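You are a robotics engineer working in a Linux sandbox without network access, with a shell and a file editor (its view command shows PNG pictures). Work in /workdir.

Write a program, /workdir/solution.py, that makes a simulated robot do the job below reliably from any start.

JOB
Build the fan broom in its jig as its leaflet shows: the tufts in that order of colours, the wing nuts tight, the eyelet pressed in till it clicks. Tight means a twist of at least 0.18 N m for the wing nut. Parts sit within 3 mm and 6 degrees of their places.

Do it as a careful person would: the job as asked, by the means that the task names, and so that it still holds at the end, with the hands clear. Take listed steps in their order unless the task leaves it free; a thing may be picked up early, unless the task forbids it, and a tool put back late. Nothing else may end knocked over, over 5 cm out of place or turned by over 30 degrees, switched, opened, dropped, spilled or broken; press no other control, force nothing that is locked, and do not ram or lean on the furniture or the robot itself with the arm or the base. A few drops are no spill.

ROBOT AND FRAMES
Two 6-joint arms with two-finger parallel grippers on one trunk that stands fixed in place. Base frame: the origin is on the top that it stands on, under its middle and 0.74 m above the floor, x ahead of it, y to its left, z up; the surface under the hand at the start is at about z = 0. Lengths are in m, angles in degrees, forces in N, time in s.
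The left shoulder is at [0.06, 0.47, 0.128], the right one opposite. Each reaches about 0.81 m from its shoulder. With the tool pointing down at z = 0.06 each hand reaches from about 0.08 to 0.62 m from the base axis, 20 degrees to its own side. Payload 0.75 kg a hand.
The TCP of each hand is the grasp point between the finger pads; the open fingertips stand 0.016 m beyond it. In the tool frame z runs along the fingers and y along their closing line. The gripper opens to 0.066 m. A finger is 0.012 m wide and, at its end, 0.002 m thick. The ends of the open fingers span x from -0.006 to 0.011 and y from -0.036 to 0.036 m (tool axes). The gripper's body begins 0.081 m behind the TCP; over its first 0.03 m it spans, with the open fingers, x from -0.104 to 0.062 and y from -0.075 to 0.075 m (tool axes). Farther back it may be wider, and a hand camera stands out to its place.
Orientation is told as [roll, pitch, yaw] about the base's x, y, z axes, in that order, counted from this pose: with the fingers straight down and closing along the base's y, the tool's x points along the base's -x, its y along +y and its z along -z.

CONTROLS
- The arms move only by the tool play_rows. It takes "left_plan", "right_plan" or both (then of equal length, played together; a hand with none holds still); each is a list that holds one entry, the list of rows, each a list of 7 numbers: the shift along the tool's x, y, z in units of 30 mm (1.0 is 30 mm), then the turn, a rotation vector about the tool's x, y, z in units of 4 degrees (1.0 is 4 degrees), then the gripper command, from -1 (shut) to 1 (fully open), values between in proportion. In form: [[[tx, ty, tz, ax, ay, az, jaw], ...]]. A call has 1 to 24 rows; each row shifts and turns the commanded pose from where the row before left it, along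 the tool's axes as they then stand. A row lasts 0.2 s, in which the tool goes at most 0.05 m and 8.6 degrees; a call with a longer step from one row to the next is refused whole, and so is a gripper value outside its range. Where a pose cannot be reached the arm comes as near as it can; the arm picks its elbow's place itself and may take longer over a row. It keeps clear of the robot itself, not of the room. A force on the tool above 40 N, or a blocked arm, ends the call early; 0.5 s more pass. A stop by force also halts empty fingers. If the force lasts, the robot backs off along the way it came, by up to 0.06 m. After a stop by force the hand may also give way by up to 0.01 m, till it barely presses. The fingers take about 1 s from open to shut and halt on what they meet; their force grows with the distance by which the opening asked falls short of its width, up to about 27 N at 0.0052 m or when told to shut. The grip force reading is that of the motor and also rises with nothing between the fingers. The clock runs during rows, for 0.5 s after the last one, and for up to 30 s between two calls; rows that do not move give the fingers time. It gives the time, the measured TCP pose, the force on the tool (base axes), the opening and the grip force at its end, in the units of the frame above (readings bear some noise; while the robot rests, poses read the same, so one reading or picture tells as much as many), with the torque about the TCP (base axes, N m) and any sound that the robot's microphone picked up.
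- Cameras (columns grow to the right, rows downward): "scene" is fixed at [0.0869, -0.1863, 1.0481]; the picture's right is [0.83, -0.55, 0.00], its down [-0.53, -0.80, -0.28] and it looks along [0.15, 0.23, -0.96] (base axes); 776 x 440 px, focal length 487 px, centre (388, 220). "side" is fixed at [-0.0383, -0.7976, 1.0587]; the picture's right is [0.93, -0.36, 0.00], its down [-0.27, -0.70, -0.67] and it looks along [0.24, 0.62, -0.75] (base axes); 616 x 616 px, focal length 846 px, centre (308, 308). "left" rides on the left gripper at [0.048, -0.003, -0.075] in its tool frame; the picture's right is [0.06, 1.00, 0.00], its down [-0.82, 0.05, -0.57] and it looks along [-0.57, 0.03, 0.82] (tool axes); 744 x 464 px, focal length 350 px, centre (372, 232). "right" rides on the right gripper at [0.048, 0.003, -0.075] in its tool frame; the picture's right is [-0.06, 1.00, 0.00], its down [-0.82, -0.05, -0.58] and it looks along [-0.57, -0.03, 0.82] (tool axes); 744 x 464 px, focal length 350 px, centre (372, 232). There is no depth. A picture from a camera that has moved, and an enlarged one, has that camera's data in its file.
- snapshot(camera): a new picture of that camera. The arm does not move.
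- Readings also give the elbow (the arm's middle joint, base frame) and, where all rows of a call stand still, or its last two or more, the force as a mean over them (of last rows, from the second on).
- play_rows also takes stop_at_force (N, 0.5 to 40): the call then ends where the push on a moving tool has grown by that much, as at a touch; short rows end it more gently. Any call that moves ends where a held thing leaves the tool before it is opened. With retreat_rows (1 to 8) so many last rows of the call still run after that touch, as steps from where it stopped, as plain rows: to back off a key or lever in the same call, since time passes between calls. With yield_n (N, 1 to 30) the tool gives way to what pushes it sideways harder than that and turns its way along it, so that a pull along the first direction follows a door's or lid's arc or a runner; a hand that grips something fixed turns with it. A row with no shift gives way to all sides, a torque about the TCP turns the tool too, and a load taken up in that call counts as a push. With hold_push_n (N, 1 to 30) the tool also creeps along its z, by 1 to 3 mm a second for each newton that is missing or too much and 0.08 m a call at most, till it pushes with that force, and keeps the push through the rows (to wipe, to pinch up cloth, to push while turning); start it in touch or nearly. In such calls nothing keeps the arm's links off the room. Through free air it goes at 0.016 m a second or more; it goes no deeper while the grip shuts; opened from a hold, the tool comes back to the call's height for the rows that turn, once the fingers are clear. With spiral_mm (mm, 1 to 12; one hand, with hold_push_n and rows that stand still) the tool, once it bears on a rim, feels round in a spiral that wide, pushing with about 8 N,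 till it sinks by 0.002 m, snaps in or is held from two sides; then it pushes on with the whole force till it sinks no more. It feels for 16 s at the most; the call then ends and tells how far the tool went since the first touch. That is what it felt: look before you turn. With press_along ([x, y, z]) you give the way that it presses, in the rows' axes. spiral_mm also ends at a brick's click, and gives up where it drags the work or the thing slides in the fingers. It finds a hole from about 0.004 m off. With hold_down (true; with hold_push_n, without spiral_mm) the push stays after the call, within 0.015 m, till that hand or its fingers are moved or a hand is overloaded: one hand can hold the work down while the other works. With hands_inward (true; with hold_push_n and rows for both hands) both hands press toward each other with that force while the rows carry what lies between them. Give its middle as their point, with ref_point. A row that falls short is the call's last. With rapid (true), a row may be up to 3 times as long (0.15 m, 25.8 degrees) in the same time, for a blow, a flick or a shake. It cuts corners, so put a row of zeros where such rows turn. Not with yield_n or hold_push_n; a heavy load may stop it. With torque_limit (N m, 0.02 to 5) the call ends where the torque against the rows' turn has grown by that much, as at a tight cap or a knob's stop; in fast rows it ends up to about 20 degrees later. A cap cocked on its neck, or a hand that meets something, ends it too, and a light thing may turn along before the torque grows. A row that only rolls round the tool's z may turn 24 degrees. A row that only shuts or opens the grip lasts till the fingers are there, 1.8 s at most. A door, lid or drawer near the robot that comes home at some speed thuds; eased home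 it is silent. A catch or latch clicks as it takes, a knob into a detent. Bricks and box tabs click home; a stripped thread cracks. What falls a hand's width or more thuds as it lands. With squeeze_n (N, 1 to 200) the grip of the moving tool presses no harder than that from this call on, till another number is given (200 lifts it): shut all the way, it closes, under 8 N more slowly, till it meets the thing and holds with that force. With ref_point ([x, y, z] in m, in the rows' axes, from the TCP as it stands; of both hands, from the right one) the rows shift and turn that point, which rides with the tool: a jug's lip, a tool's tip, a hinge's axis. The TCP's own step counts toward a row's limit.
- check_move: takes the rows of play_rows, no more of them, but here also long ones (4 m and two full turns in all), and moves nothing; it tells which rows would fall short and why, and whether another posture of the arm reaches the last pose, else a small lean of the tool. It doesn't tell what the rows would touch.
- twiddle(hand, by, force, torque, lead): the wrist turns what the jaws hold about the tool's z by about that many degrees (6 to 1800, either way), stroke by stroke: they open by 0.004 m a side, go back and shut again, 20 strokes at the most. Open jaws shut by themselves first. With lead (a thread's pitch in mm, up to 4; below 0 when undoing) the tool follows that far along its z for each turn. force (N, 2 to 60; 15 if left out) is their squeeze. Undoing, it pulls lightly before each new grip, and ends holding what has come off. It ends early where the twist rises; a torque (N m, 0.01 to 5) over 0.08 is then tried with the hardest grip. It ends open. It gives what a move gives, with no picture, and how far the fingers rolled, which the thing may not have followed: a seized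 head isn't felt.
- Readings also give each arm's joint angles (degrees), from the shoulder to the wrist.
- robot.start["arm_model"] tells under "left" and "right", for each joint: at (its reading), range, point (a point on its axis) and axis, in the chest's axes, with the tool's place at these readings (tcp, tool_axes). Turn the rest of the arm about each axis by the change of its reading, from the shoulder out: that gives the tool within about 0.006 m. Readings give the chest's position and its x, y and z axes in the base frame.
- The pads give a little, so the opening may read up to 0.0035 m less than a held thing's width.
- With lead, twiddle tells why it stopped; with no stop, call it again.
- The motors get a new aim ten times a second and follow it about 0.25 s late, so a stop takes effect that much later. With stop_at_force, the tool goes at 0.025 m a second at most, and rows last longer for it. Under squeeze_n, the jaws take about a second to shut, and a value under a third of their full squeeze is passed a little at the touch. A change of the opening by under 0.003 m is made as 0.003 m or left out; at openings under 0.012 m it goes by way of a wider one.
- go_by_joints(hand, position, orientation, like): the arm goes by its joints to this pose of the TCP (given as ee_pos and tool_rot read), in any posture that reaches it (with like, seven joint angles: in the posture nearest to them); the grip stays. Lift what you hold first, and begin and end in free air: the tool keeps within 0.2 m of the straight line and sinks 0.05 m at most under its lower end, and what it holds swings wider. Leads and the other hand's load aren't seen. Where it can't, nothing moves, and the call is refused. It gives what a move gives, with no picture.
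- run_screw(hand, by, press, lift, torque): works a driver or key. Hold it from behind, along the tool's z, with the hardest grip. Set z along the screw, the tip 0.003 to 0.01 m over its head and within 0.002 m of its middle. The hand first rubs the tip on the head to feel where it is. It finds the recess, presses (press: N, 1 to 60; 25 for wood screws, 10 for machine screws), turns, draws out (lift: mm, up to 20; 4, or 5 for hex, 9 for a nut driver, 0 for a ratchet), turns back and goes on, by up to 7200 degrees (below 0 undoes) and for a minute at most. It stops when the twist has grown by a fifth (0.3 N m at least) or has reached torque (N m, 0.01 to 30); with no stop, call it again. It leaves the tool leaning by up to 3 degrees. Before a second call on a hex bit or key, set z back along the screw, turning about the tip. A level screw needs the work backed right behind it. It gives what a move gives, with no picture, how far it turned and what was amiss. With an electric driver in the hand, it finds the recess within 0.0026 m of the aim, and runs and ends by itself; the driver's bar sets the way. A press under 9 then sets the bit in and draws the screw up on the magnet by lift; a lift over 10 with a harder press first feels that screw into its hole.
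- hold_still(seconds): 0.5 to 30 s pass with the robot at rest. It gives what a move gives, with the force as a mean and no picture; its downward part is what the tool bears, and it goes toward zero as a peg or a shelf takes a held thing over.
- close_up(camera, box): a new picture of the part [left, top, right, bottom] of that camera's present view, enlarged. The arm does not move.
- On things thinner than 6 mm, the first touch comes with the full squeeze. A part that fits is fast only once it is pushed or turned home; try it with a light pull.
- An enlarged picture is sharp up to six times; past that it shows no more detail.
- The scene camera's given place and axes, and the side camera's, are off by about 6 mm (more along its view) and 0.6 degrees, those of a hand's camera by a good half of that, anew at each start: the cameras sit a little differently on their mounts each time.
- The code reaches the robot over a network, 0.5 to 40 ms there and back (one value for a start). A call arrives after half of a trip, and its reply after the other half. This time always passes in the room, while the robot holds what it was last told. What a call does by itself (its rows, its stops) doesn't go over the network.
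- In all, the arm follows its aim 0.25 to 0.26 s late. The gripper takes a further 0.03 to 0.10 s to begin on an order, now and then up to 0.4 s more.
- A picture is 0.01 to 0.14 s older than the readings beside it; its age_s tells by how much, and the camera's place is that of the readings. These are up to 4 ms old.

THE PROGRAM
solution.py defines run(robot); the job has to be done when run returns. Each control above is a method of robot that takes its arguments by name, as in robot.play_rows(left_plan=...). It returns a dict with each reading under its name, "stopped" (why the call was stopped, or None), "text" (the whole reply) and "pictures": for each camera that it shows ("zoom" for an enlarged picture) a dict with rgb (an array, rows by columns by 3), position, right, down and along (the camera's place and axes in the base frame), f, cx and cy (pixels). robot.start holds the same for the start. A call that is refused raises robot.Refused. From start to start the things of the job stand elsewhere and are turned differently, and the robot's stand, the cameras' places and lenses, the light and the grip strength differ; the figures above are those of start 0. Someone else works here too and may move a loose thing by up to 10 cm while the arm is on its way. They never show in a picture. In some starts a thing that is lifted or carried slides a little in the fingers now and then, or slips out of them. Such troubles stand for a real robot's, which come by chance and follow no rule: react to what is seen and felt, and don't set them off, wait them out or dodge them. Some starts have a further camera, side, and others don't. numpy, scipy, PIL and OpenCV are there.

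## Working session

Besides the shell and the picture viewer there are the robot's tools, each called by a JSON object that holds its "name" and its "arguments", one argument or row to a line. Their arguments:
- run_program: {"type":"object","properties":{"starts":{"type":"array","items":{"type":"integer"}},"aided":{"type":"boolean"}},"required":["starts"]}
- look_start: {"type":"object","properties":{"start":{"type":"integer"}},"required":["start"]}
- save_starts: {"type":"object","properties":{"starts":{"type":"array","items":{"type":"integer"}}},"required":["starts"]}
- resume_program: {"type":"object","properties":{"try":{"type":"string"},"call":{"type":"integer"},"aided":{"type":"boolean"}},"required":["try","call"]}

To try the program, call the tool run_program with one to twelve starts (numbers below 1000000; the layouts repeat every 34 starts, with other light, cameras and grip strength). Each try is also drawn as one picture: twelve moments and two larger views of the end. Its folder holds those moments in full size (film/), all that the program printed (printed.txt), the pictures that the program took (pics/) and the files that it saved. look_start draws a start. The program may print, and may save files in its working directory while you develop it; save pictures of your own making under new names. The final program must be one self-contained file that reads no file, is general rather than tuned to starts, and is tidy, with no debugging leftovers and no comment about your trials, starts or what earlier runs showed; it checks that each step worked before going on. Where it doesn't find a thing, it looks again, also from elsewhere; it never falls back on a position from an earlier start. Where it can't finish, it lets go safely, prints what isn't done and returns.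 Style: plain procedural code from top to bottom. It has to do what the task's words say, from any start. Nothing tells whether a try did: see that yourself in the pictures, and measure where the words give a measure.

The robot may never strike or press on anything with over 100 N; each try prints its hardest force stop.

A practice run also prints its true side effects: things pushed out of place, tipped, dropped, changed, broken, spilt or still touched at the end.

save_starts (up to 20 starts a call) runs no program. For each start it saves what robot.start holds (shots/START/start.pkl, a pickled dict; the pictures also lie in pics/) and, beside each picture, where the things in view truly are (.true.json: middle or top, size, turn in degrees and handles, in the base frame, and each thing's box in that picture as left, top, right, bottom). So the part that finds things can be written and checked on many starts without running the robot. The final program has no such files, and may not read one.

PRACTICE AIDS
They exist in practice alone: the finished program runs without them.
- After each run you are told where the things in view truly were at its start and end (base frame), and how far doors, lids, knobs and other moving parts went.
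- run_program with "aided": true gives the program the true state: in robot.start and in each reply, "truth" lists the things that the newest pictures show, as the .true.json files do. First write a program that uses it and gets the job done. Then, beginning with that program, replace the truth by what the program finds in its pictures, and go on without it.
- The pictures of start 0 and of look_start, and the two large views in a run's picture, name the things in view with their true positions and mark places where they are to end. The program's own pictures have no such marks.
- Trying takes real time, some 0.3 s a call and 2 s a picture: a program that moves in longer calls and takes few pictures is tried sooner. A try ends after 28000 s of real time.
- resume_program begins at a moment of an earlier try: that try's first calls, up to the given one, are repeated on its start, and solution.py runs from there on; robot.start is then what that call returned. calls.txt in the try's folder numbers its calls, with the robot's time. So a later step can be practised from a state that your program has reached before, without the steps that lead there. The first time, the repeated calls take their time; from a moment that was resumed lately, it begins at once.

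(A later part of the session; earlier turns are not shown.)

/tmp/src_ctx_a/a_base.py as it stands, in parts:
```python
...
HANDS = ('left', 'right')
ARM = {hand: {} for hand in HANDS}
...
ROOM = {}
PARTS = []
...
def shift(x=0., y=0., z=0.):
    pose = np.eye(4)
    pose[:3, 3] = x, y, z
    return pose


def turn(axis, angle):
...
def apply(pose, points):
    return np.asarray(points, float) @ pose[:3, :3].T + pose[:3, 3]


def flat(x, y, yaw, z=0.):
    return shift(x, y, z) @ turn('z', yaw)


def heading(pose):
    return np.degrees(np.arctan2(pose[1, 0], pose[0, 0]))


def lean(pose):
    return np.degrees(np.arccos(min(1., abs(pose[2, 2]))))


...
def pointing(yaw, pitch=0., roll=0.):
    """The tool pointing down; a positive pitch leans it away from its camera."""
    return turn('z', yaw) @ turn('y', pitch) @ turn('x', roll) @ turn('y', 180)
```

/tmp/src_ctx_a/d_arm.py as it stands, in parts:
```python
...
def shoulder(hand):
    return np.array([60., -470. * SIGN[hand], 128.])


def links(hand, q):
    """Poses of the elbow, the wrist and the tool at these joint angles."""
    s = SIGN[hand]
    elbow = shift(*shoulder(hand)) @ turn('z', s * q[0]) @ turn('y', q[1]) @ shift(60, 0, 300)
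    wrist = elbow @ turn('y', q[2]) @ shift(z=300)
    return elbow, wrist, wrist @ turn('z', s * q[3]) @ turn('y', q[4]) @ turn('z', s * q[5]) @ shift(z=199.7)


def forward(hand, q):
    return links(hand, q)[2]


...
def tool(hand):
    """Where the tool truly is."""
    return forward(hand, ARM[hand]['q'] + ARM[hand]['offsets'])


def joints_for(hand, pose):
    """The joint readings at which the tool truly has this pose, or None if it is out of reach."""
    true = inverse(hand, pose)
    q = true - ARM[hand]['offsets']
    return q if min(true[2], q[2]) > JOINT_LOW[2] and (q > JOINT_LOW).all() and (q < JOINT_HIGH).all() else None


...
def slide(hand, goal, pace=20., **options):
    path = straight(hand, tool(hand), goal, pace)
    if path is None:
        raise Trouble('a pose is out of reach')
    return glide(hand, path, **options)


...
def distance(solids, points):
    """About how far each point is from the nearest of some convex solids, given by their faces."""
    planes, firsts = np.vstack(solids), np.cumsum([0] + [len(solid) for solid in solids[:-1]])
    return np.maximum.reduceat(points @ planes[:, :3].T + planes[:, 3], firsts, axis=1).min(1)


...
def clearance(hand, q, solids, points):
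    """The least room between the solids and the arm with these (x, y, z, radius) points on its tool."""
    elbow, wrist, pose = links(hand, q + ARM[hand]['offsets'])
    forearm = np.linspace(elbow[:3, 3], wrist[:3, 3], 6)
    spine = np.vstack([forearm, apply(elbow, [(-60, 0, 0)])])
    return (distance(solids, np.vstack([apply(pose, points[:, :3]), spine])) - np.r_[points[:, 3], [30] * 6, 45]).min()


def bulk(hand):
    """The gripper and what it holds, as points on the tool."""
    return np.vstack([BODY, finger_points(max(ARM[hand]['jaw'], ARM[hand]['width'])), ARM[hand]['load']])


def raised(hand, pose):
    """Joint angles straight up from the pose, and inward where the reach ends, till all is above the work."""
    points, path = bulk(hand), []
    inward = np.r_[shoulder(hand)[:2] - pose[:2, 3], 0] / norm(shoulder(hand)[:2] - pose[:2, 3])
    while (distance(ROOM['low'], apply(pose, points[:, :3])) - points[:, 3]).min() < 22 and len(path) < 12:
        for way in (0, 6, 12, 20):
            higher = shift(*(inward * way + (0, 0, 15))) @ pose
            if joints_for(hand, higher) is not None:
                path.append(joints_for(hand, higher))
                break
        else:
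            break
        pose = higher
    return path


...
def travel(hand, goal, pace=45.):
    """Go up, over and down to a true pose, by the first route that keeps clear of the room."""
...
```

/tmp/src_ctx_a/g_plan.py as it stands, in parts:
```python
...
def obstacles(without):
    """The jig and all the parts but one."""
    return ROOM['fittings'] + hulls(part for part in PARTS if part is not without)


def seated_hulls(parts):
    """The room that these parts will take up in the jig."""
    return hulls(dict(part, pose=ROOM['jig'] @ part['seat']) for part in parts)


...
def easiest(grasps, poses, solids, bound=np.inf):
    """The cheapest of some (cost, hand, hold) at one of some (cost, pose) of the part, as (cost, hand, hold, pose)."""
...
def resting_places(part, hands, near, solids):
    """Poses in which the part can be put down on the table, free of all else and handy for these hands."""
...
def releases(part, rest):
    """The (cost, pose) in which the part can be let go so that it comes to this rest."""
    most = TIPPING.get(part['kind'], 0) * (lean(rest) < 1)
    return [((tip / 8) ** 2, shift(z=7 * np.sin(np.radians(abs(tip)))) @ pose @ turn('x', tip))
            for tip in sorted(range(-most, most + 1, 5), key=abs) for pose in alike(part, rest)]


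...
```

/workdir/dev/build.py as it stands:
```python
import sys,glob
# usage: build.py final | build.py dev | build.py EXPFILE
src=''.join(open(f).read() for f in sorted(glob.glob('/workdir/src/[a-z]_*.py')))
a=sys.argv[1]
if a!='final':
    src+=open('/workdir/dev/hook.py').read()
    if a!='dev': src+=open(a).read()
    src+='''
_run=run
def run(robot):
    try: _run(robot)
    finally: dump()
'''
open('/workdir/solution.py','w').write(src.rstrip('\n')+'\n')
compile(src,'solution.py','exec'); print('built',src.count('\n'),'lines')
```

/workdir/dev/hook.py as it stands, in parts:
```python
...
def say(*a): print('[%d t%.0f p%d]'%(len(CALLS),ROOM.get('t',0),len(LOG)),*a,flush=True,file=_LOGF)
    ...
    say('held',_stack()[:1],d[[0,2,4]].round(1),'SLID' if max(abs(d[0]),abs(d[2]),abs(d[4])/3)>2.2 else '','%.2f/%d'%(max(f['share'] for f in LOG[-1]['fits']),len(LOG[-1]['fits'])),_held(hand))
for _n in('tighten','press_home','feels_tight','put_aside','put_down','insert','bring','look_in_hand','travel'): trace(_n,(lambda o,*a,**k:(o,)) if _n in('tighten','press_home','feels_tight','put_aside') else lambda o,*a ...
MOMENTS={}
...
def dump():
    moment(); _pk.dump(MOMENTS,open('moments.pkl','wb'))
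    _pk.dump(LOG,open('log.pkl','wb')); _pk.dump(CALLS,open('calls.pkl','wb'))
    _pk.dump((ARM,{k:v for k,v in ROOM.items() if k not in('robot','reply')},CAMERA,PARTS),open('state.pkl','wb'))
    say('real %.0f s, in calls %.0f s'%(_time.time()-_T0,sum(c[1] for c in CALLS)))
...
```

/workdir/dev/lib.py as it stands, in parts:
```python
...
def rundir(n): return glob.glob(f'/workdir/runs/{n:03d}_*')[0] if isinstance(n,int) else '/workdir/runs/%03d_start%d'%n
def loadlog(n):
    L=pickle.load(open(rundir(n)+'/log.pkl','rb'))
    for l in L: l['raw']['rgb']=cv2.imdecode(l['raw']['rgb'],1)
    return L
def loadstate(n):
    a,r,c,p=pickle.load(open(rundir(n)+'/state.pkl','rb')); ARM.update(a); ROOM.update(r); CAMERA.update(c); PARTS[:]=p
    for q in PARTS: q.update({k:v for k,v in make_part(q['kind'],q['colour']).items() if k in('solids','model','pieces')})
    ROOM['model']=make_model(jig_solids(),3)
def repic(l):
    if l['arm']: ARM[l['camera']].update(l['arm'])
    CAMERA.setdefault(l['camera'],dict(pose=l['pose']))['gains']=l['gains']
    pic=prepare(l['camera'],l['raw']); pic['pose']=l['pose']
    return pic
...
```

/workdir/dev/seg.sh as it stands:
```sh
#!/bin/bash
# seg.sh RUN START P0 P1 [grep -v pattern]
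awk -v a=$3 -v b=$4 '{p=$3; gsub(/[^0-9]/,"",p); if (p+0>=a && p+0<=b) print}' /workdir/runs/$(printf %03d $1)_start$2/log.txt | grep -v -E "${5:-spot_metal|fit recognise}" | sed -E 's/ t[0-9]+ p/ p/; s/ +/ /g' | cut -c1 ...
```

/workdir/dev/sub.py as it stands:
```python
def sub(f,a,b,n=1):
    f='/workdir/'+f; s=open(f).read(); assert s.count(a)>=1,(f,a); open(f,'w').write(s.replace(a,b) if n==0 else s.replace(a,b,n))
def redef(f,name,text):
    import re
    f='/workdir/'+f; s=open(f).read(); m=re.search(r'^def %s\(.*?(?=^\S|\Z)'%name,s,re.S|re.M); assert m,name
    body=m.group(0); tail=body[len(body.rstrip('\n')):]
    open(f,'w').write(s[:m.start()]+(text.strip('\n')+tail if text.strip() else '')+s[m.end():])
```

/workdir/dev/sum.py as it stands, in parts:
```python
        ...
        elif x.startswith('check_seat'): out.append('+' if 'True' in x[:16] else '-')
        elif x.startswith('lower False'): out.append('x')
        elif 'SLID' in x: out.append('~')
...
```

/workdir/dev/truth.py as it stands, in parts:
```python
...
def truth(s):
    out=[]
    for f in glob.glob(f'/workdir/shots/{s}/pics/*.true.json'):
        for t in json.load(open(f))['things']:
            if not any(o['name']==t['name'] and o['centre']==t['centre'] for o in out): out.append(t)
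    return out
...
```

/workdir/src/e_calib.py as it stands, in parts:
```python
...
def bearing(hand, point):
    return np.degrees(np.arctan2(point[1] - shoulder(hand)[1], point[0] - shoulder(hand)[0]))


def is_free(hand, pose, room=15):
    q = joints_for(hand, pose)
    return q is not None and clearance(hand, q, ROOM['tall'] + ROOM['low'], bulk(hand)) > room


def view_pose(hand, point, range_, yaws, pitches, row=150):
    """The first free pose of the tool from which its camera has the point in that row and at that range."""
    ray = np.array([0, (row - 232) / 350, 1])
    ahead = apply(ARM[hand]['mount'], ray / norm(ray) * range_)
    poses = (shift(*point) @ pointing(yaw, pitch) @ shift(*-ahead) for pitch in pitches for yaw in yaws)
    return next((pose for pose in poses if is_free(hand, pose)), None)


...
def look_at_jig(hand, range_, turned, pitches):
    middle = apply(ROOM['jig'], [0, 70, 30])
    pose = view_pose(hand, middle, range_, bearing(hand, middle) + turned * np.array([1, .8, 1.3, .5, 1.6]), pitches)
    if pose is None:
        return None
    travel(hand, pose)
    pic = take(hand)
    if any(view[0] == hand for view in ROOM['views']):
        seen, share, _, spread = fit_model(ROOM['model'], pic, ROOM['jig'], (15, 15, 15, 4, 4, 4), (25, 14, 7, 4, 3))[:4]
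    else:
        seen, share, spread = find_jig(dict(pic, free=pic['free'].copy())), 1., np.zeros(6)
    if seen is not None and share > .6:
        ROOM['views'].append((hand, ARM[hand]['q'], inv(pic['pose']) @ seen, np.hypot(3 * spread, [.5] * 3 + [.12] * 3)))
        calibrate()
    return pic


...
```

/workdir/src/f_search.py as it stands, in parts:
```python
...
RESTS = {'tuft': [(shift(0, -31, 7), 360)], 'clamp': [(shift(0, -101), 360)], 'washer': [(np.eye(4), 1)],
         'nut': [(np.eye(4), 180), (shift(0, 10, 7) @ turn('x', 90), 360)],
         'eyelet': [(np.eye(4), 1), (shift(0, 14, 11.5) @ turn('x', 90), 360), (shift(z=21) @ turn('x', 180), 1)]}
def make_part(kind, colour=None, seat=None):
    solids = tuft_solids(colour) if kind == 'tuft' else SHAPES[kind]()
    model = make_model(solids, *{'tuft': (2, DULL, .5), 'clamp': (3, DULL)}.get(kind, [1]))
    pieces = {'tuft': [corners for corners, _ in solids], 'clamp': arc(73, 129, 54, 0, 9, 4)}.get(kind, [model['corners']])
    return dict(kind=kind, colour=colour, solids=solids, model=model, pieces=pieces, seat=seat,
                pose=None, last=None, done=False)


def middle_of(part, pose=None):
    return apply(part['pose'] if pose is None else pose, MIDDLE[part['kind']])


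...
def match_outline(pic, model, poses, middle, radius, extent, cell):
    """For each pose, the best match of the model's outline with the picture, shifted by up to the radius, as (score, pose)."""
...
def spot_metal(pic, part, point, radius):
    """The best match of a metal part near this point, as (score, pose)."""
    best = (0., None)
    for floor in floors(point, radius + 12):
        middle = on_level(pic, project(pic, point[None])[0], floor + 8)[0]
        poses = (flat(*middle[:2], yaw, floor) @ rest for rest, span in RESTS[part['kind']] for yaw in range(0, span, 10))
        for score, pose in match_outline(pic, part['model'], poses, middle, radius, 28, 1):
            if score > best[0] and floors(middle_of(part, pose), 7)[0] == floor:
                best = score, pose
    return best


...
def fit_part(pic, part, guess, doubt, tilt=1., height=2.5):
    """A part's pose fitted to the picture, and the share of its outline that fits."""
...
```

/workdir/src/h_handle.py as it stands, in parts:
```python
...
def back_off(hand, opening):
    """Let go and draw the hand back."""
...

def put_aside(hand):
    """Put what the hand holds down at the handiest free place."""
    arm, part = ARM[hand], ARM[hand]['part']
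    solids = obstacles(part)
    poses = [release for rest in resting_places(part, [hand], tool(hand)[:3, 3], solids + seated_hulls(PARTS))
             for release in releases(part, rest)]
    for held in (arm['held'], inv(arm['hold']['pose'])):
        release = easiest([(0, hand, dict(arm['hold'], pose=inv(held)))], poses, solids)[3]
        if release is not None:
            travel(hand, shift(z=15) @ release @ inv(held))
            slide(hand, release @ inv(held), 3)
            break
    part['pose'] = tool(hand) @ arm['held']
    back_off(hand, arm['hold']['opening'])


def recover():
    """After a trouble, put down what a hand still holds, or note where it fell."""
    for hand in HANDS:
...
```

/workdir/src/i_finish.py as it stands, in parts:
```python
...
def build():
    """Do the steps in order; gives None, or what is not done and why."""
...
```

```bash
cd /workdir/dev; python3 - <<'EOF'
from sub import *
f='src/e_calib.py'
redef(f,'view_pose','''
def view_pose(hand, point, range_, yaws, pitches):
    """The first free pose of the tool from which its camera has the point ahead of the fingers, at that range."""
    ray = np.array([0, -.23, 1])
    ahead, outward = apply(ARM[hand]['mount'], ray / norm(ray) * range_), flat(*point[:2], bearing(hand, point), point[2])
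    poses = (outward @ turn('y', -leaning) @ pointing(yaw, pitch) @ shift(*-ahead)
             for leaning in (0, 10, 20, 30) for pitch in pitches for yaw in yaws)
    return next((pose for pose in poses if is_free(hand, pose)), None)
''')
sub(f,"bearing(hand, middle) + turned * np.array","turned * np.array")
f='src/h_handle.py'
redef(f,'put_aside','''
def put_aside(hand):
    """Put what the hand holds back where it lay on the table, or else at the handiest free place."""
    arm, part = ARM[hand], ARM[hand]['part']
    solids = obstacles(part)
    rests = [(0, part['pose'])] if distance(ROOM['low'][1:], middle_of(part)[None])[0] > 0 else []
    rests += [(8, rest) for rest in resting_places(part, [hand], tool(hand)[:3, 3], solids + seated_hulls(PARTS))]
    poses = [(detour + cost + rise, shift(z=rise) @ release) for rise in (0, 3, 6, 12) for detour, rest in rests
             for cost, release in releases(part, rest)]
    for held in (arm['held'], inv(arm['hold']['pose'])):
        release = easiest([(0, hand, dict(arm['hold'], pose=inv(held)))], poses, solids)[3]
        if release is not None:
            travel(hand, shift(z=15) @ release @ inv(held))
            slide(hand, release @ inv(held), 3)
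            break
    part['pose'] = tool(hand) @ arm['held']
    back_off(hand, arm['hold']['opening'])
''')
sub('dev/sum.py',"elif x.startswith('lower False')","elif x.startswith('try_seat False')")
s=open('hook.py').read()
s+='''
class Cap(BaseException): pass
_fit_in=fit_in; _TRIES={}
def fit_in(part):
    k=id(part); _TRIES[k]=_TRIES.get(k,0)+1
    if _TRIES[k]>CAP_TRIES+2*(part['kind']=='nut') or _time.time()-_T0>CAP_REAL: say('CAP TROUBLE capped'); raise Cap()
    return _fit_in(part)
CAP_TRIES,CAP_REAL=5,3000
'''
open('hook.py','w').write(s)
sub('dev/build.py',"    finally: dump()","    except Cap: print('capped')\n    finally: dump()")
EOF
cd ..; python3 dev/sum.py 30 0 8; grep -n "STOP" runs/030_start8/log.txt | grep -v torque | cut -c1-220 | head
```

```text
== 0 S BL@20- BL@32+ YL@44- YL@58- YL@70- YL@82+ YL@98- YL@112+ RL@124+ RL@140- RL@152- RL@164+ GL@178+ GL@198+ cR@210+ wR@222+ wR@240+ wR@275+ nl(19)@289 nL@294{nut was gone when hand came down}S nL@301{nut was gone when hand came down}S nL@308{nut was not where it had been seen}S nL@314{nut was gone when hand came down}S nL@321+T nr(17)@338 nL@343+T nl(17)@361 nL@366{nut was gone when hand came down}S nL@376{nut was not where it had been seen}S nL@384+T eR@401{eyelet would not go in} eR@429+<snap>P real 2534 s
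== 8 S BL@22{blue tuft was gone when hand came down}S BL@25+ YL@39+ YL@51[ the arm was blocked (upp]{left arm was stopped: stopped in row 4 (le}[ the arm was blocked (upp]{left arm was stopped: stopped in row 3 (le} YL@54+ RL@66+ RL@78+ GL@90+ GL@102~- GR@116+ cR@128+ wR@147{washer would not go in} wR@167{washer was not where it had been seen}S wR@232+ wR@244{washer was not where it had been seen}S{no hold on washer is within reach} real 809 s
102:[144 t181 p54] STOP stopped in row 4 (left hand): the arm was blocked (upper arm on something outside); the commanded pose is now  ['play', 'glide', 'travel']
106:[147 t184 p54] STOP stopped in row 3 (left hand): the arm was blocked (upper arm on something outside); the commanded pose is now  ['play', 'glide', 'travel']
```

```bash
cd /workdir; W=230 dev/seg.sh 30 8 51 56; dev/seg.sh 30 8 20 26;  dev/seg.sh 30 0 292 323 "spot_metal|fit recognise|fit look_at_seat"; dev/py <<'EOF'
C=pickle.load(open(rundir((30,8))+'/calls.pkl','rb'))
for i in range(140,152): print(i+1,C[i][0],C[i][2]['left'][0].round(),C[i][2]['left'][1].round(),[round(x) for x in C[i][5]['left'][:3]],C[i][6][:4], links('left',C[i][2]['left'][0])[0][:3,3].round())
EOF
```

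```text
[128 p51] fit fit_coloured tuft 0.91 63 [1.6 2.4 0. 0. 0. 2.1]
[128 p51] check_seat True [ 0.2 -1.2 0.1 -0.1 -0. -0.3] [([299, 34, 27], -78.0, 0, [0.02, 0.034])]
[128 p51] plan ===== yellow tuft ([149, 376, 7], -175, 0) left seat w13/24 lean 12,12 cost 5
[131 p52] fit fit_coloured tuft 0.96 68 [ 2.4 -1.6 -0.1 0. 0. 0.9]
[131 p52] find_again ([150, 376, 7], -179, 0)
[135 p53] fit pick tuft 0.94 67 [ 0.1 0. -0.3 0. 0. 0. ]
[143 p54] held ['pick'] [-0.1 -0.2 1.2] 0.92/1 [('err', [1, 2, -1], 'tilt 2/8')]
[143 p54] pick True width 12.9
[144 p54] STOP stopped in row 4 (left hand): the arm was blocked (upper arm on something outside); the commanded pose is now ['play', 'glide', 'travel']
[145 p54] travel TROUBLE the left arm was stopped: stopped in row 4 (left hand): the arm was blocked (upper arm on something outside); the commanded pose is now the measured one
[145 p54] insert TROUBLE the left arm was stopped: stopped in row 4 (left hand): the arm was blocked (upper arm on something outside); the commanded pose is now the measured one
[145 p54] bring TROUBLE the left arm was stopped: stopped in row 4 (left hand): the arm was blocked (upper arm on something outside); the commanded pose is now the measured one
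[147 p54] STOP stopped in row 3 (left hand): the arm was blocked (upper arm on something outside); the commanded pose is now ['play', 'glide', 'travel']
[148 p54] travel TROUBLE the left arm was stopped: stopped in row 3 (left hand): the arm was blocked (upper arm on something outside); the commanded pose is now the measured one
[148 p54] put_aside TROUBLE the left arm was stopped: stopped in row 3 (left hand): the arm was blocked (upper arm on something outside); the commanded pose is now the measured one
[154 p54] put_aside None
[154 p54] plan ===== yellow tuft ([47, 187, 9], 60, 1) left seat w13/24 lean 10,10 cost 2
[156 p55] fit fit_coloured tuft 0.93 65 [-1.2 2. -2.5 0.1 0.2 0.6]
[156 p55] find_again ([47, 188, 7], 61, 0)
[161 p56] fit pick tuft 0.94 66 [ 0.4 -0.3 -0.6 0. 0.1 0.1]
[39 p20] scan scene missing ['clamp'] cpu 16.6
[40 p21] scan side missing ['clamp'] cpu 2.9
[42 p22] scan right missing []
[42 p22] search True [('tuft', ([377, 279, 7], 20, 0)), ('tuft', ([564, 209, 7], -5, 0)), ('tuft', ([149, 376, 7], -175, 0)), ('tuft', ([472, 139, 7], 85, 0)), ('tuft', (
[42 p22] plan ===== blue tuft ([377, 279, 7], 20, 0) left seat w13/24 lean 0,0 cost 1
[45 p23] fit fit_coloured tuft 0.93 64 [ 0.6 2.1 -2.1 0.2 0.1 -3.6]
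[45 p23] find_again ([379, 280, 7], 16, 0)
[49 p24] fit pick tuft 0.00 0 [ 0. 0. 0. 0. 0. -0.]
[49 p24] pick TROUBLE the blue tuft was gone when the hand came down
[49 p24] bring TROUBLE the blue tuft was gone when the hand came down
[51 p25] scan left missing []
[51 p25] search True [('tuft', ([394, 356, 7], 20, 0))]
[51 p25] plan ===== blue tuft ([394, 356, 7], 20, 0) left seat w13/24 lean 0,0 cost 2
[53 p26] fit fit_coloured tuft 0.93 64 [ 1.3 1. -1.5 0.2 0.1 -1.7]
[53 p26] find_again ([394, 361, 7], 18, 0)
[875 p292] held ['pick'] [0.2 0.6 0.7] 0.99/1 [('err', [-1, 1, 0], 'tilt 89/90')]
[875 p292] pick True width 34.7
[878 p293] held ['put_down'] [ 0. 0. -0.1] 0.95/1 [('err', [-4, 3, -2], 'tilt 10/10')]
[884 p294] find_again ([511, 448, 10], -161, 0)
[884 p294] plan ===== nut ([511, 448, 10], -161, 0) left seat w14/28 lean 10,10 cost 1
[887 p295] find_again ([514, 448, 10], 19, 0)
[889 p296] fit pick nut 0.27 50 [ 2. 0.8 -1.8 0.6 -0.2 0.4]
[889 p296] pick TROUBLE the nut was gone when the hand came down
[889 p296] bring TROUBLE the nut was gone when the hand came down
[895 p301] scan left missing [] cpu 3.4
[895 p301] search True [('nut', ([512, 446, 10], 19, 0))] cpu 3.8
[895 p301] plan ===== nut ([512, 446, 10], 19, 0) left seat w14/28 lean 10,10 cost 1
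[897 p302] find_again ([514, 448, 10], 19, 0)
[900 p303] fit pick nut 0.31 56 [ 1.9 0.3 -1.5 0.7 -0.3 0.4]
[900 p303] pick TROUBLE the nut was gone when the hand came down
[900 p303] bring TROUBLE the nut was gone when the hand came down
[906 p308] scan left missing [] cpu 3.4
[906 p308] search True [('nut', ([512, 446, 10], 19, 0))] cpu 3.8
[906 p308] plan ===== nut ([512, 446, 10], 19, 0) left seat w14/28 lean 10,10 cost 1
[908 p309] find_again TROUBLE the nut was not where it had been seen
[908 p309] pick TROUBLE the nut was not where it had been seen
[908 p309] bring TROUBLE the nut was not where it had been seen
[914 p314] scan left missing [] cpu 3.3
[914 p314] search True [('nut', ([512, 446, 10], 19, 0))] cpu 3.7
[914 p314] plan ===== nut ([512, 446, 10], 19, 0) left seat w14/28 lean 10,10 cost 1
[916 p315] find_again ([514, 449, 10], 19, 0)
[919 p316] fit pick nut 0.30 55 [ 1.7 0.4 -0.9 0.5 0.7 0.6]
[919 p316] pick TROUBLE the nut was gone when the hand came down
[919 p316] bring TROUBLE the nut was gone when the hand came down
[925 p321] scan left missing [] cpu 3.4
[925 p321] search True [('nut', ([512, 446, 10], 19, 0))] cpu 3.7
[925 p321] plan ===== nut ([512, 446, 10], 19, 0) left seat w14/28 lean 10,10 cost 1
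[927 p322] find_again ([514, 448, 10], 19, 0)
[933 p323] fit pick nut 0.86 177 [-3. -1.5 0.5 -0.1 -0.1 0.3]
141 play_rows [ 51. -15. 151.  -0.  56. 142.] [ 51. -15. 151.  -0.  56. 142.] [0, 0, 0] ['play', 'jaws', 'pick', 'bring'] [ 49. 484. 433.]
142 play_rows [ 51. -20. 149.  -0.  61. 142.] [ 51. -20. 148.  -0.  62. 142.] [1, 0, -9] ['play', 'glide', 'slide', 'pick'] [ 32. 504. 431.]
143 close_up [ 51. -20. 149.  -0.  61. 142.] [ 51. -20. 148.  -0.  62. 142.] [0, 0, 0] ['take', 'take_close', 'close_look', 'look_in_hand'] [ 32. 504. 431.]
144 play_rows [ 51. -23. 147.  -0.  67. 142.] [ 56.  35.  69.   3.  62. -47.] [1, -1, 2] ['play', 'glide', 'travel', 'insert'] [ 21. 518. 428.]
145 go_by_joints [ 51. -23. 147.  -1.  67. 142.] [ 56.  35.  69.   3.  62. -47.] [5, -2, -7] ['resync', 'play', 'glide', 'travel'] [ 22. 518. 428.]
146 play_rows [ 51. -23. 147.  -0.  67. 142.] [ 51. -24. 146.  -0.  67. 142.] [3, -3, -7] ['play', 'jaws', 'recover', 'keep_trying'] [ 22. 518. 428.]
147 play_rows [ 51. -23. 145.  -1.  70. 140.] [105.   0. 130. -16.  54.  84.] [1, 0, 0] ['play', 'glide', 'travel', 'put_aside'] [ 21. 518. 428.]
148 go_by_joints [ 51. -23. 145.  -1.  70. 140.] [105.   0. 130. -16.  54.  84.] [5, -4, -6] ['resync', 'play', 'glide', 'travel'] [ 21. 518. 428.]
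149 play_rows [ 51. -23. 145.  -1.  70. 140.] [ 51. -24. 144.  -1.  70. 140.] [5, -4, -6] ['play', 'jaws', 'recover', 'keep_trying'] [ 22. 518. 428.]
150 play_rows [106.   0. 130. -16.  54.  85.] [105.   0. 130. -16.  54.  84.] [-2, -1, 8] ['play', 'glide', 'travel', 'put_aside'] [ 44. 411. 428.]
151 play_rows [105.   2. 132. -16.  51.  85.] [105.   2. 132. -17.  51.  85.] [-2, 0, 6] ['play', 'glide', 'slide', 'put_aside'] [ 41. 401. 425.]
152 play_rows [105.   2. 132. -16.  51.  86.] [105.   2. 132. -17.  51.  85.] [1, 3, 1] ['play', 'jaws', 'back_off', 'put_aside'] [ 41. 401. 425.]
```

```bash
cd /workdir; ls shots/8/pics runs/030_start8 | head -30; dev/py <<'EOF'
for t in truth(8):
    if not any(w in t['name'] for w in ('tuft','nut','washer')): print(t['name'],t['centre'],t.get('size'))
ims=[cv2.imread(f) for f in sorted(glob.glob('/workdir/shots/8/pics/*scene.png')+glob.glob('/workdir/shots/8/pics/*side.png'))]
h=max(i.shape[0] for i in ims); cv2.imwrite('/workdir/viz/a.png',np.hstack([np.pad(i,((0,h-i.shape[0]),(0,0),(0,0))) for i in ims]))
EOF
cd dev; python3 show.py 30 0 294 295 302 307 308 322
```

```text
runs/030_start8:
calls.pkl
calls.txt
film
film.png
log.pkl
log.txt
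moments.pkl
pics
printed.txt
solution.py
state.pkl

shots/8/pics:
000_left.json
000_left.png
000_left.true.json
000_right.json
000_right.png
000_right.true.json
000_scene.json
000_scene.png
000_scene.true.json
000_side.json
000_side.png
000_side.true.json
clamp bar [0.288, -0.45, 0.005] [0.086, 0.209, 0.009]
hanging eyelet [0.139, -0.126, 0.011] [0.023, 0.023, 0.021]
broom stock [0.335, -0.125, 0.033] [0.23, 0.21, 0.043]
```

View /workdir/viz/a.png

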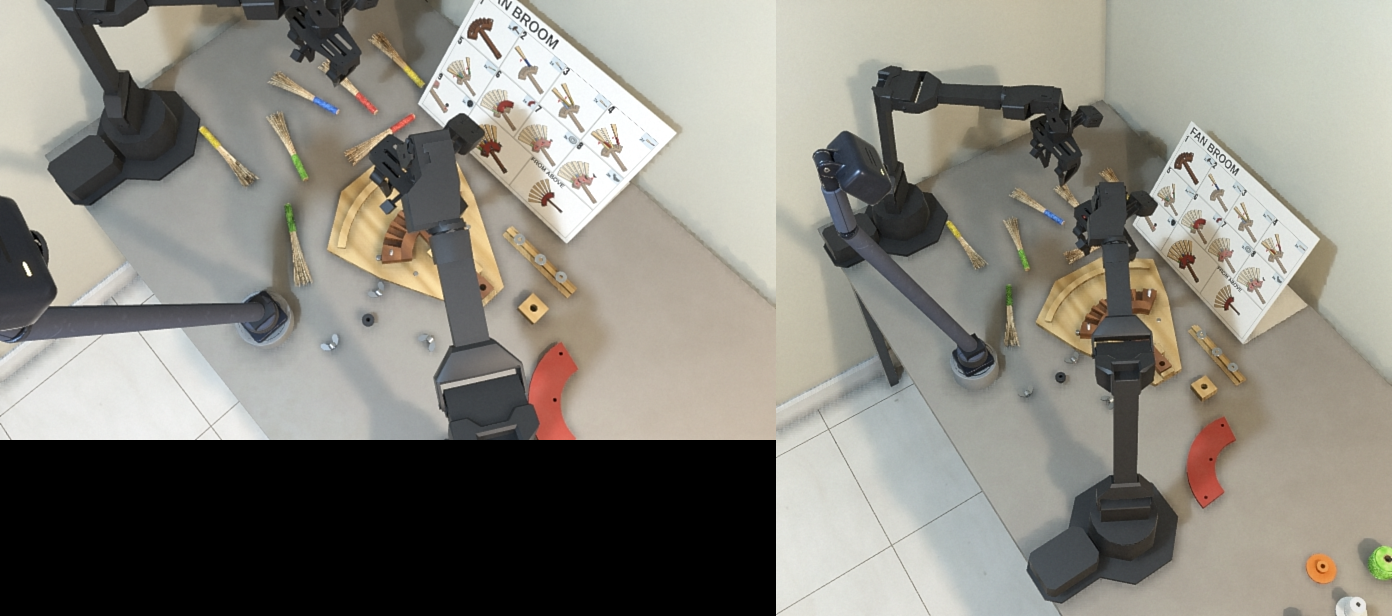

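View /workdir/viz/show.png

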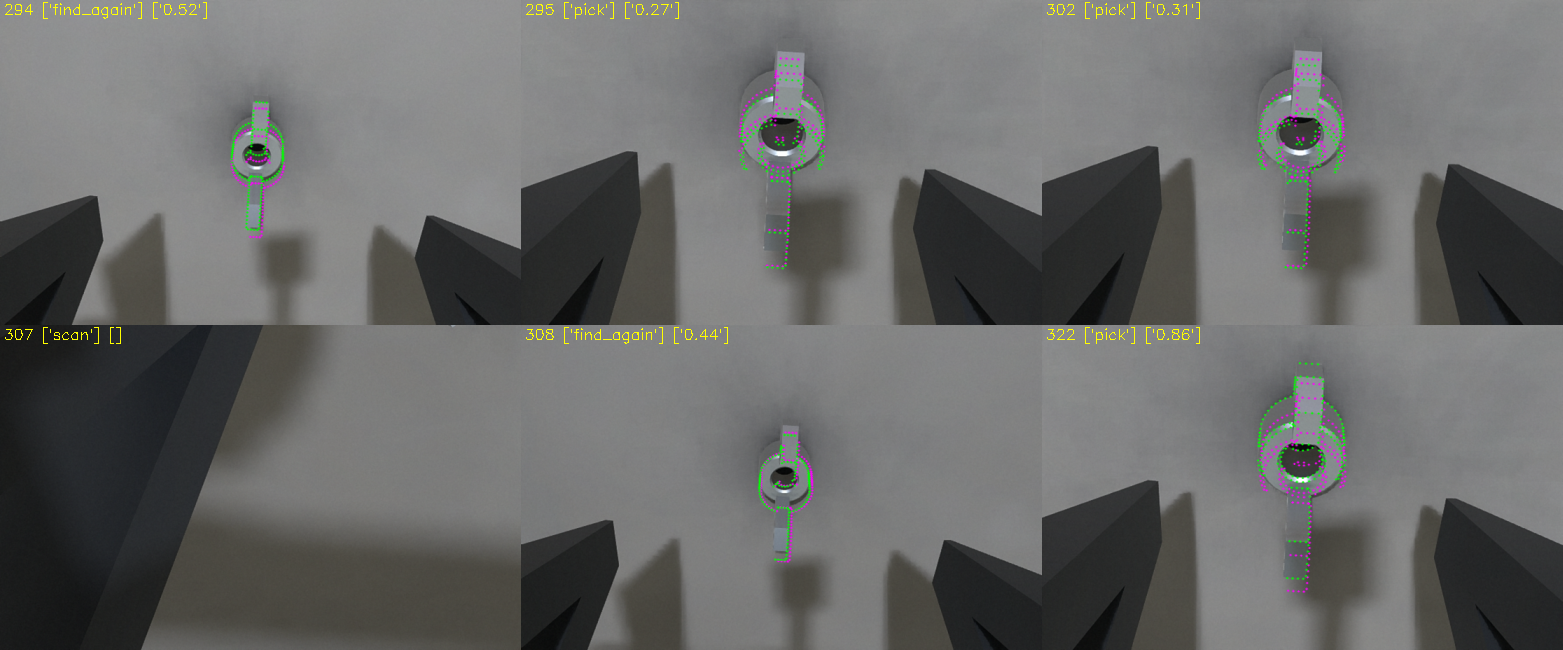

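```bash
cd /workdir; dev/py <<'EOF'
run=(30,0); loadstate(run); L=loadlog(run); nut=make_part('nut')
for p in PARTS: p['done']=False
for i,l in enumerate(L):
    if l['fits'] and l['fits'][0]['name'][0]=='nut' and any(w in l['stack'] for w in('find_again','pick')) and 'look_in_hand' not in l['stack']:
        pic=repic(l); f=l['fits'][0]; g=f['guess']; out=[]
        for d in ((0,0),(3,0),(-3,0),(0,3),(0,-3)):
            pose,share=fit_part(pic,nut,shift(*apply(turn('z',heading(pic['tool'])),(*d,0)))@g,2); out.append('%.2f'%share)
        res=[]
        if 'find_again' in l['stack']:
            for cell in (1,.5):
                t=time.time(); mid=middle_of(nut,g); mid[2]=8
                poses=(flat(*mid[:2],yaw,0)@rest for rest,span in RESTS['nut'] for yaw in range(0,span,10))
                s,p=max(match_outline(pic,nut['model'],poses,mid,16,28,cell),key=lambda m:m[0]); res.append('%.2f %s %.2f %.1fs'%(s,(middle_of(nut,p)-middle_of(nut,g))[:2].round(),fit_part(pic,nut,p,2)[1],time.time()-t))
        print(i,l['stack'][3:4],'lean %d'%lean(g),out,res)
EOF
```

```text
289 ['find_again'] lean 90 ['0.92', '0.92', '0.92', '0.92', '0.92'] ['0.70 [0. 0.] 0.92 0.8s', '0.77 [0. 0.] 0.92 0.9s']
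290 ['pick'] lean 90 ['0.97', '0.97', '0.97', '0.97', '0.97'] []
293 ['find_again'] lean 0 ['0.84', '0.84', '0.84', '0.84', '0.84'] ['0.54 [0. 1.] 0.84 1.0s', '0.56 [-1.  4.] 0.84 1.0s']
294 ['find_again'] lean 0 ['0.52', '0.69', '0.43', '0.36', '0.18'] ['0.43 [0. 0.] 0.52 0.9s', '0.45 [-3. -2.] 0.69 1.0s']
295 ['pick'] lean 0 ['0.27', '0.91', '0.30', '0.13', '0.21'] []
301 ['find_again'] lean 0 ['0.51', '0.72', '0.41', '0.19', '0.23'] ['0.48 [0. 0.] 0.51 1.0s', '0.46 [-2. -2.] 0.72 1.0s']
302 ['pick'] lean 0 ['0.31', '0.87', '0.31', '0.15', '0.22'] []
308 ['find_again'] lean 0 ['0.44', '0.75', '0.45', '0.35', '0.22'] ['0.46 [0. 0.] 0.44 1.0s', '0.50 [-3. -2.] 0.75 1.1s']
314 ['find_again'] lean 0 ['0.47', '0.73', '0.41', '0.20', '0.19'] ['0.48 [0. 0.] 0.47 1.0s', '0.46 [-3. -2.] 0.73 1.0s']
315 ['pick'] lean 0 ['0.30', '0.86', '0.31', '0.15', '0.17'] []
321 ['find_again'] lean 0 ['0.54', '0.73', '0.46', '0.37', '0.23'] ['0.49 [0. 0.] 0.54 1.0s', '0.45 [-2. -2.] 0.73 1.1s']
322 ['pick'] lean 0 ['0.86', '0.88', '0.31', '0.15', '0.22'] []
338 ['find_again'] lean 90 ['0.93', '0.93', '0.93', '0.93', '0.93'] ['0.65 [0. 0.] 0.93 1.1s', '0.75 [-0. -0.] 0.93 1.1s']
339 ['pick'] lean 90 ['0.91', '0.90', '0.91', '0.91', '0.92'] []
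342 ['find_again'] lean 0 ['0.93', '0.34', '0.28', '0.93', '0.93'] ['0.42 [0. 0.] 0.93 0.8s', '0.60 [0. 0.] 0.93 0.8s']
343 ['find_again'] lean 0 ['0.78', '0.78', '0.81', '0.37', '0.28'] ['0.61 [0. 0.] 0.78 0.9s', '0.72 [0. 0.] 0.78 1.1s']
344 ['pick'] lean 0 ['0.75', '0.75', '0.75', '0.25', '0.18'] []
361 ['find_again'] lean 90 ['0.94', '0.94', '0.94', '0.94', '0.94'] ['0.55 [0. 0.] 0.94 1.1s', '0.61 [0. 0.] 0.94 1.1s']
362 ['pick'] lean 90 ['0.88', '0.88', '0.88', '0.88', '0.88'] []
365 ['find_again'] lean 0 ['0.82', '0.25', '0.25', '0.82', '0.82'] ['0.46 [ 0. -1.] 0.82 1.1s', '0.57 [ 0. -0.] 0.82 1.1s']
366 ['find_again'] lean 0 ['0.53', '0.44', '0.26', '0.17', '0.21'] ['0.36 [-2.  1.] 0.45 1.0s', '0.47 [-5. -2.] 0.78 1.1s']
367 ['pick'] lean 0 ['0.34', '0.83', '0.26', '0.16', '0.17'] []
376 ['find_again'] lean 0 ['0.50', '0.49', '0.32', '0.21', '0.13'] ['0.32 [0. 0.] 0.50 1.0s', '0.49 [-4. -2.] 0.78 1.0s']
384 ['find_again'] lean 0 ['0.76', '0.42', '0.49', '0.25', '0.17'] ['0.38 [0. 0.] 0.76 1.0s', '0.52 [0. 0.] 0.76 1.0s']
385 ['pick'] lean 0 ['0.83', '0.84', '0.27', '0.21', '0.13'] []
```

```bash
cd /workdir/dev; python3 - <<'EOF'
from sub import *
sub('src/f_search.py',"match_outline(pic, part['model'], poses, middle, radius, 28, 1):","match_outline(pic, part['model'], poses, middle, radius, 28, .5 if pic['camera'] in HANDS else 1):")
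redef('src/d_arm.py','raised','''
def raised(hand, pose):
    """Joint angles up from the pose till all is above the work: straight up as far as the reach and the room allow."""
    points, path = bulk(hand), []
    inward = np.r_[shoulder(hand)[:2] - pose[:2, 3], 0] / norm(shoulder(hand)[:2] - pose[:2, 3])
    while (distance(ROOM['low'], apply(pose, points[:, :3])) - points[:, 3]).min() < 22 and len(path) < 12:
        steps = [(way, shift(*(inward * way + (0, 0, 15))) @ pose) for way in (0, 6, 12, 20, -6, -12, -20)]
        steps = [(way, higher, joints_for(hand, higher)) for way, higher in steps if joints_for(hand, higher) is not None]
        if not steps:
            break
        _, pose, q = min(steps, key=lambda step: abs(step[0]) / 4 - min(clearance(hand, step[2], ROOM['tall'], points), 6))
        path.append(q)
    return path
''')
EOF
cd ..; dev/py <<'EOF'
loadstate((30,8)); hand='left'; ARM[hand].update(jaw=0,width=13,load=np.zeros((0,4)))
q=np.array([51,-20,149,0,61,142.]); pose=forward(hand,q+ARM[hand]['offsets'])
t=time.time()
for x in [q]+raised(hand,pose): print(x.round(), round(clearance(hand,x,ROOM['tall'],bulk(hand))))
print(time.time()-t)
EOF
python3 dev/build.py dev
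```

```text
[ 51. -20. 149.   0.  61. 142.] -14
[ 51. -18. 144.  -0.  64. 142.] -7
[ 51. -16. 139.  -0.  68. 142.] 1
0.007811069488525391
built 1927 lines
```

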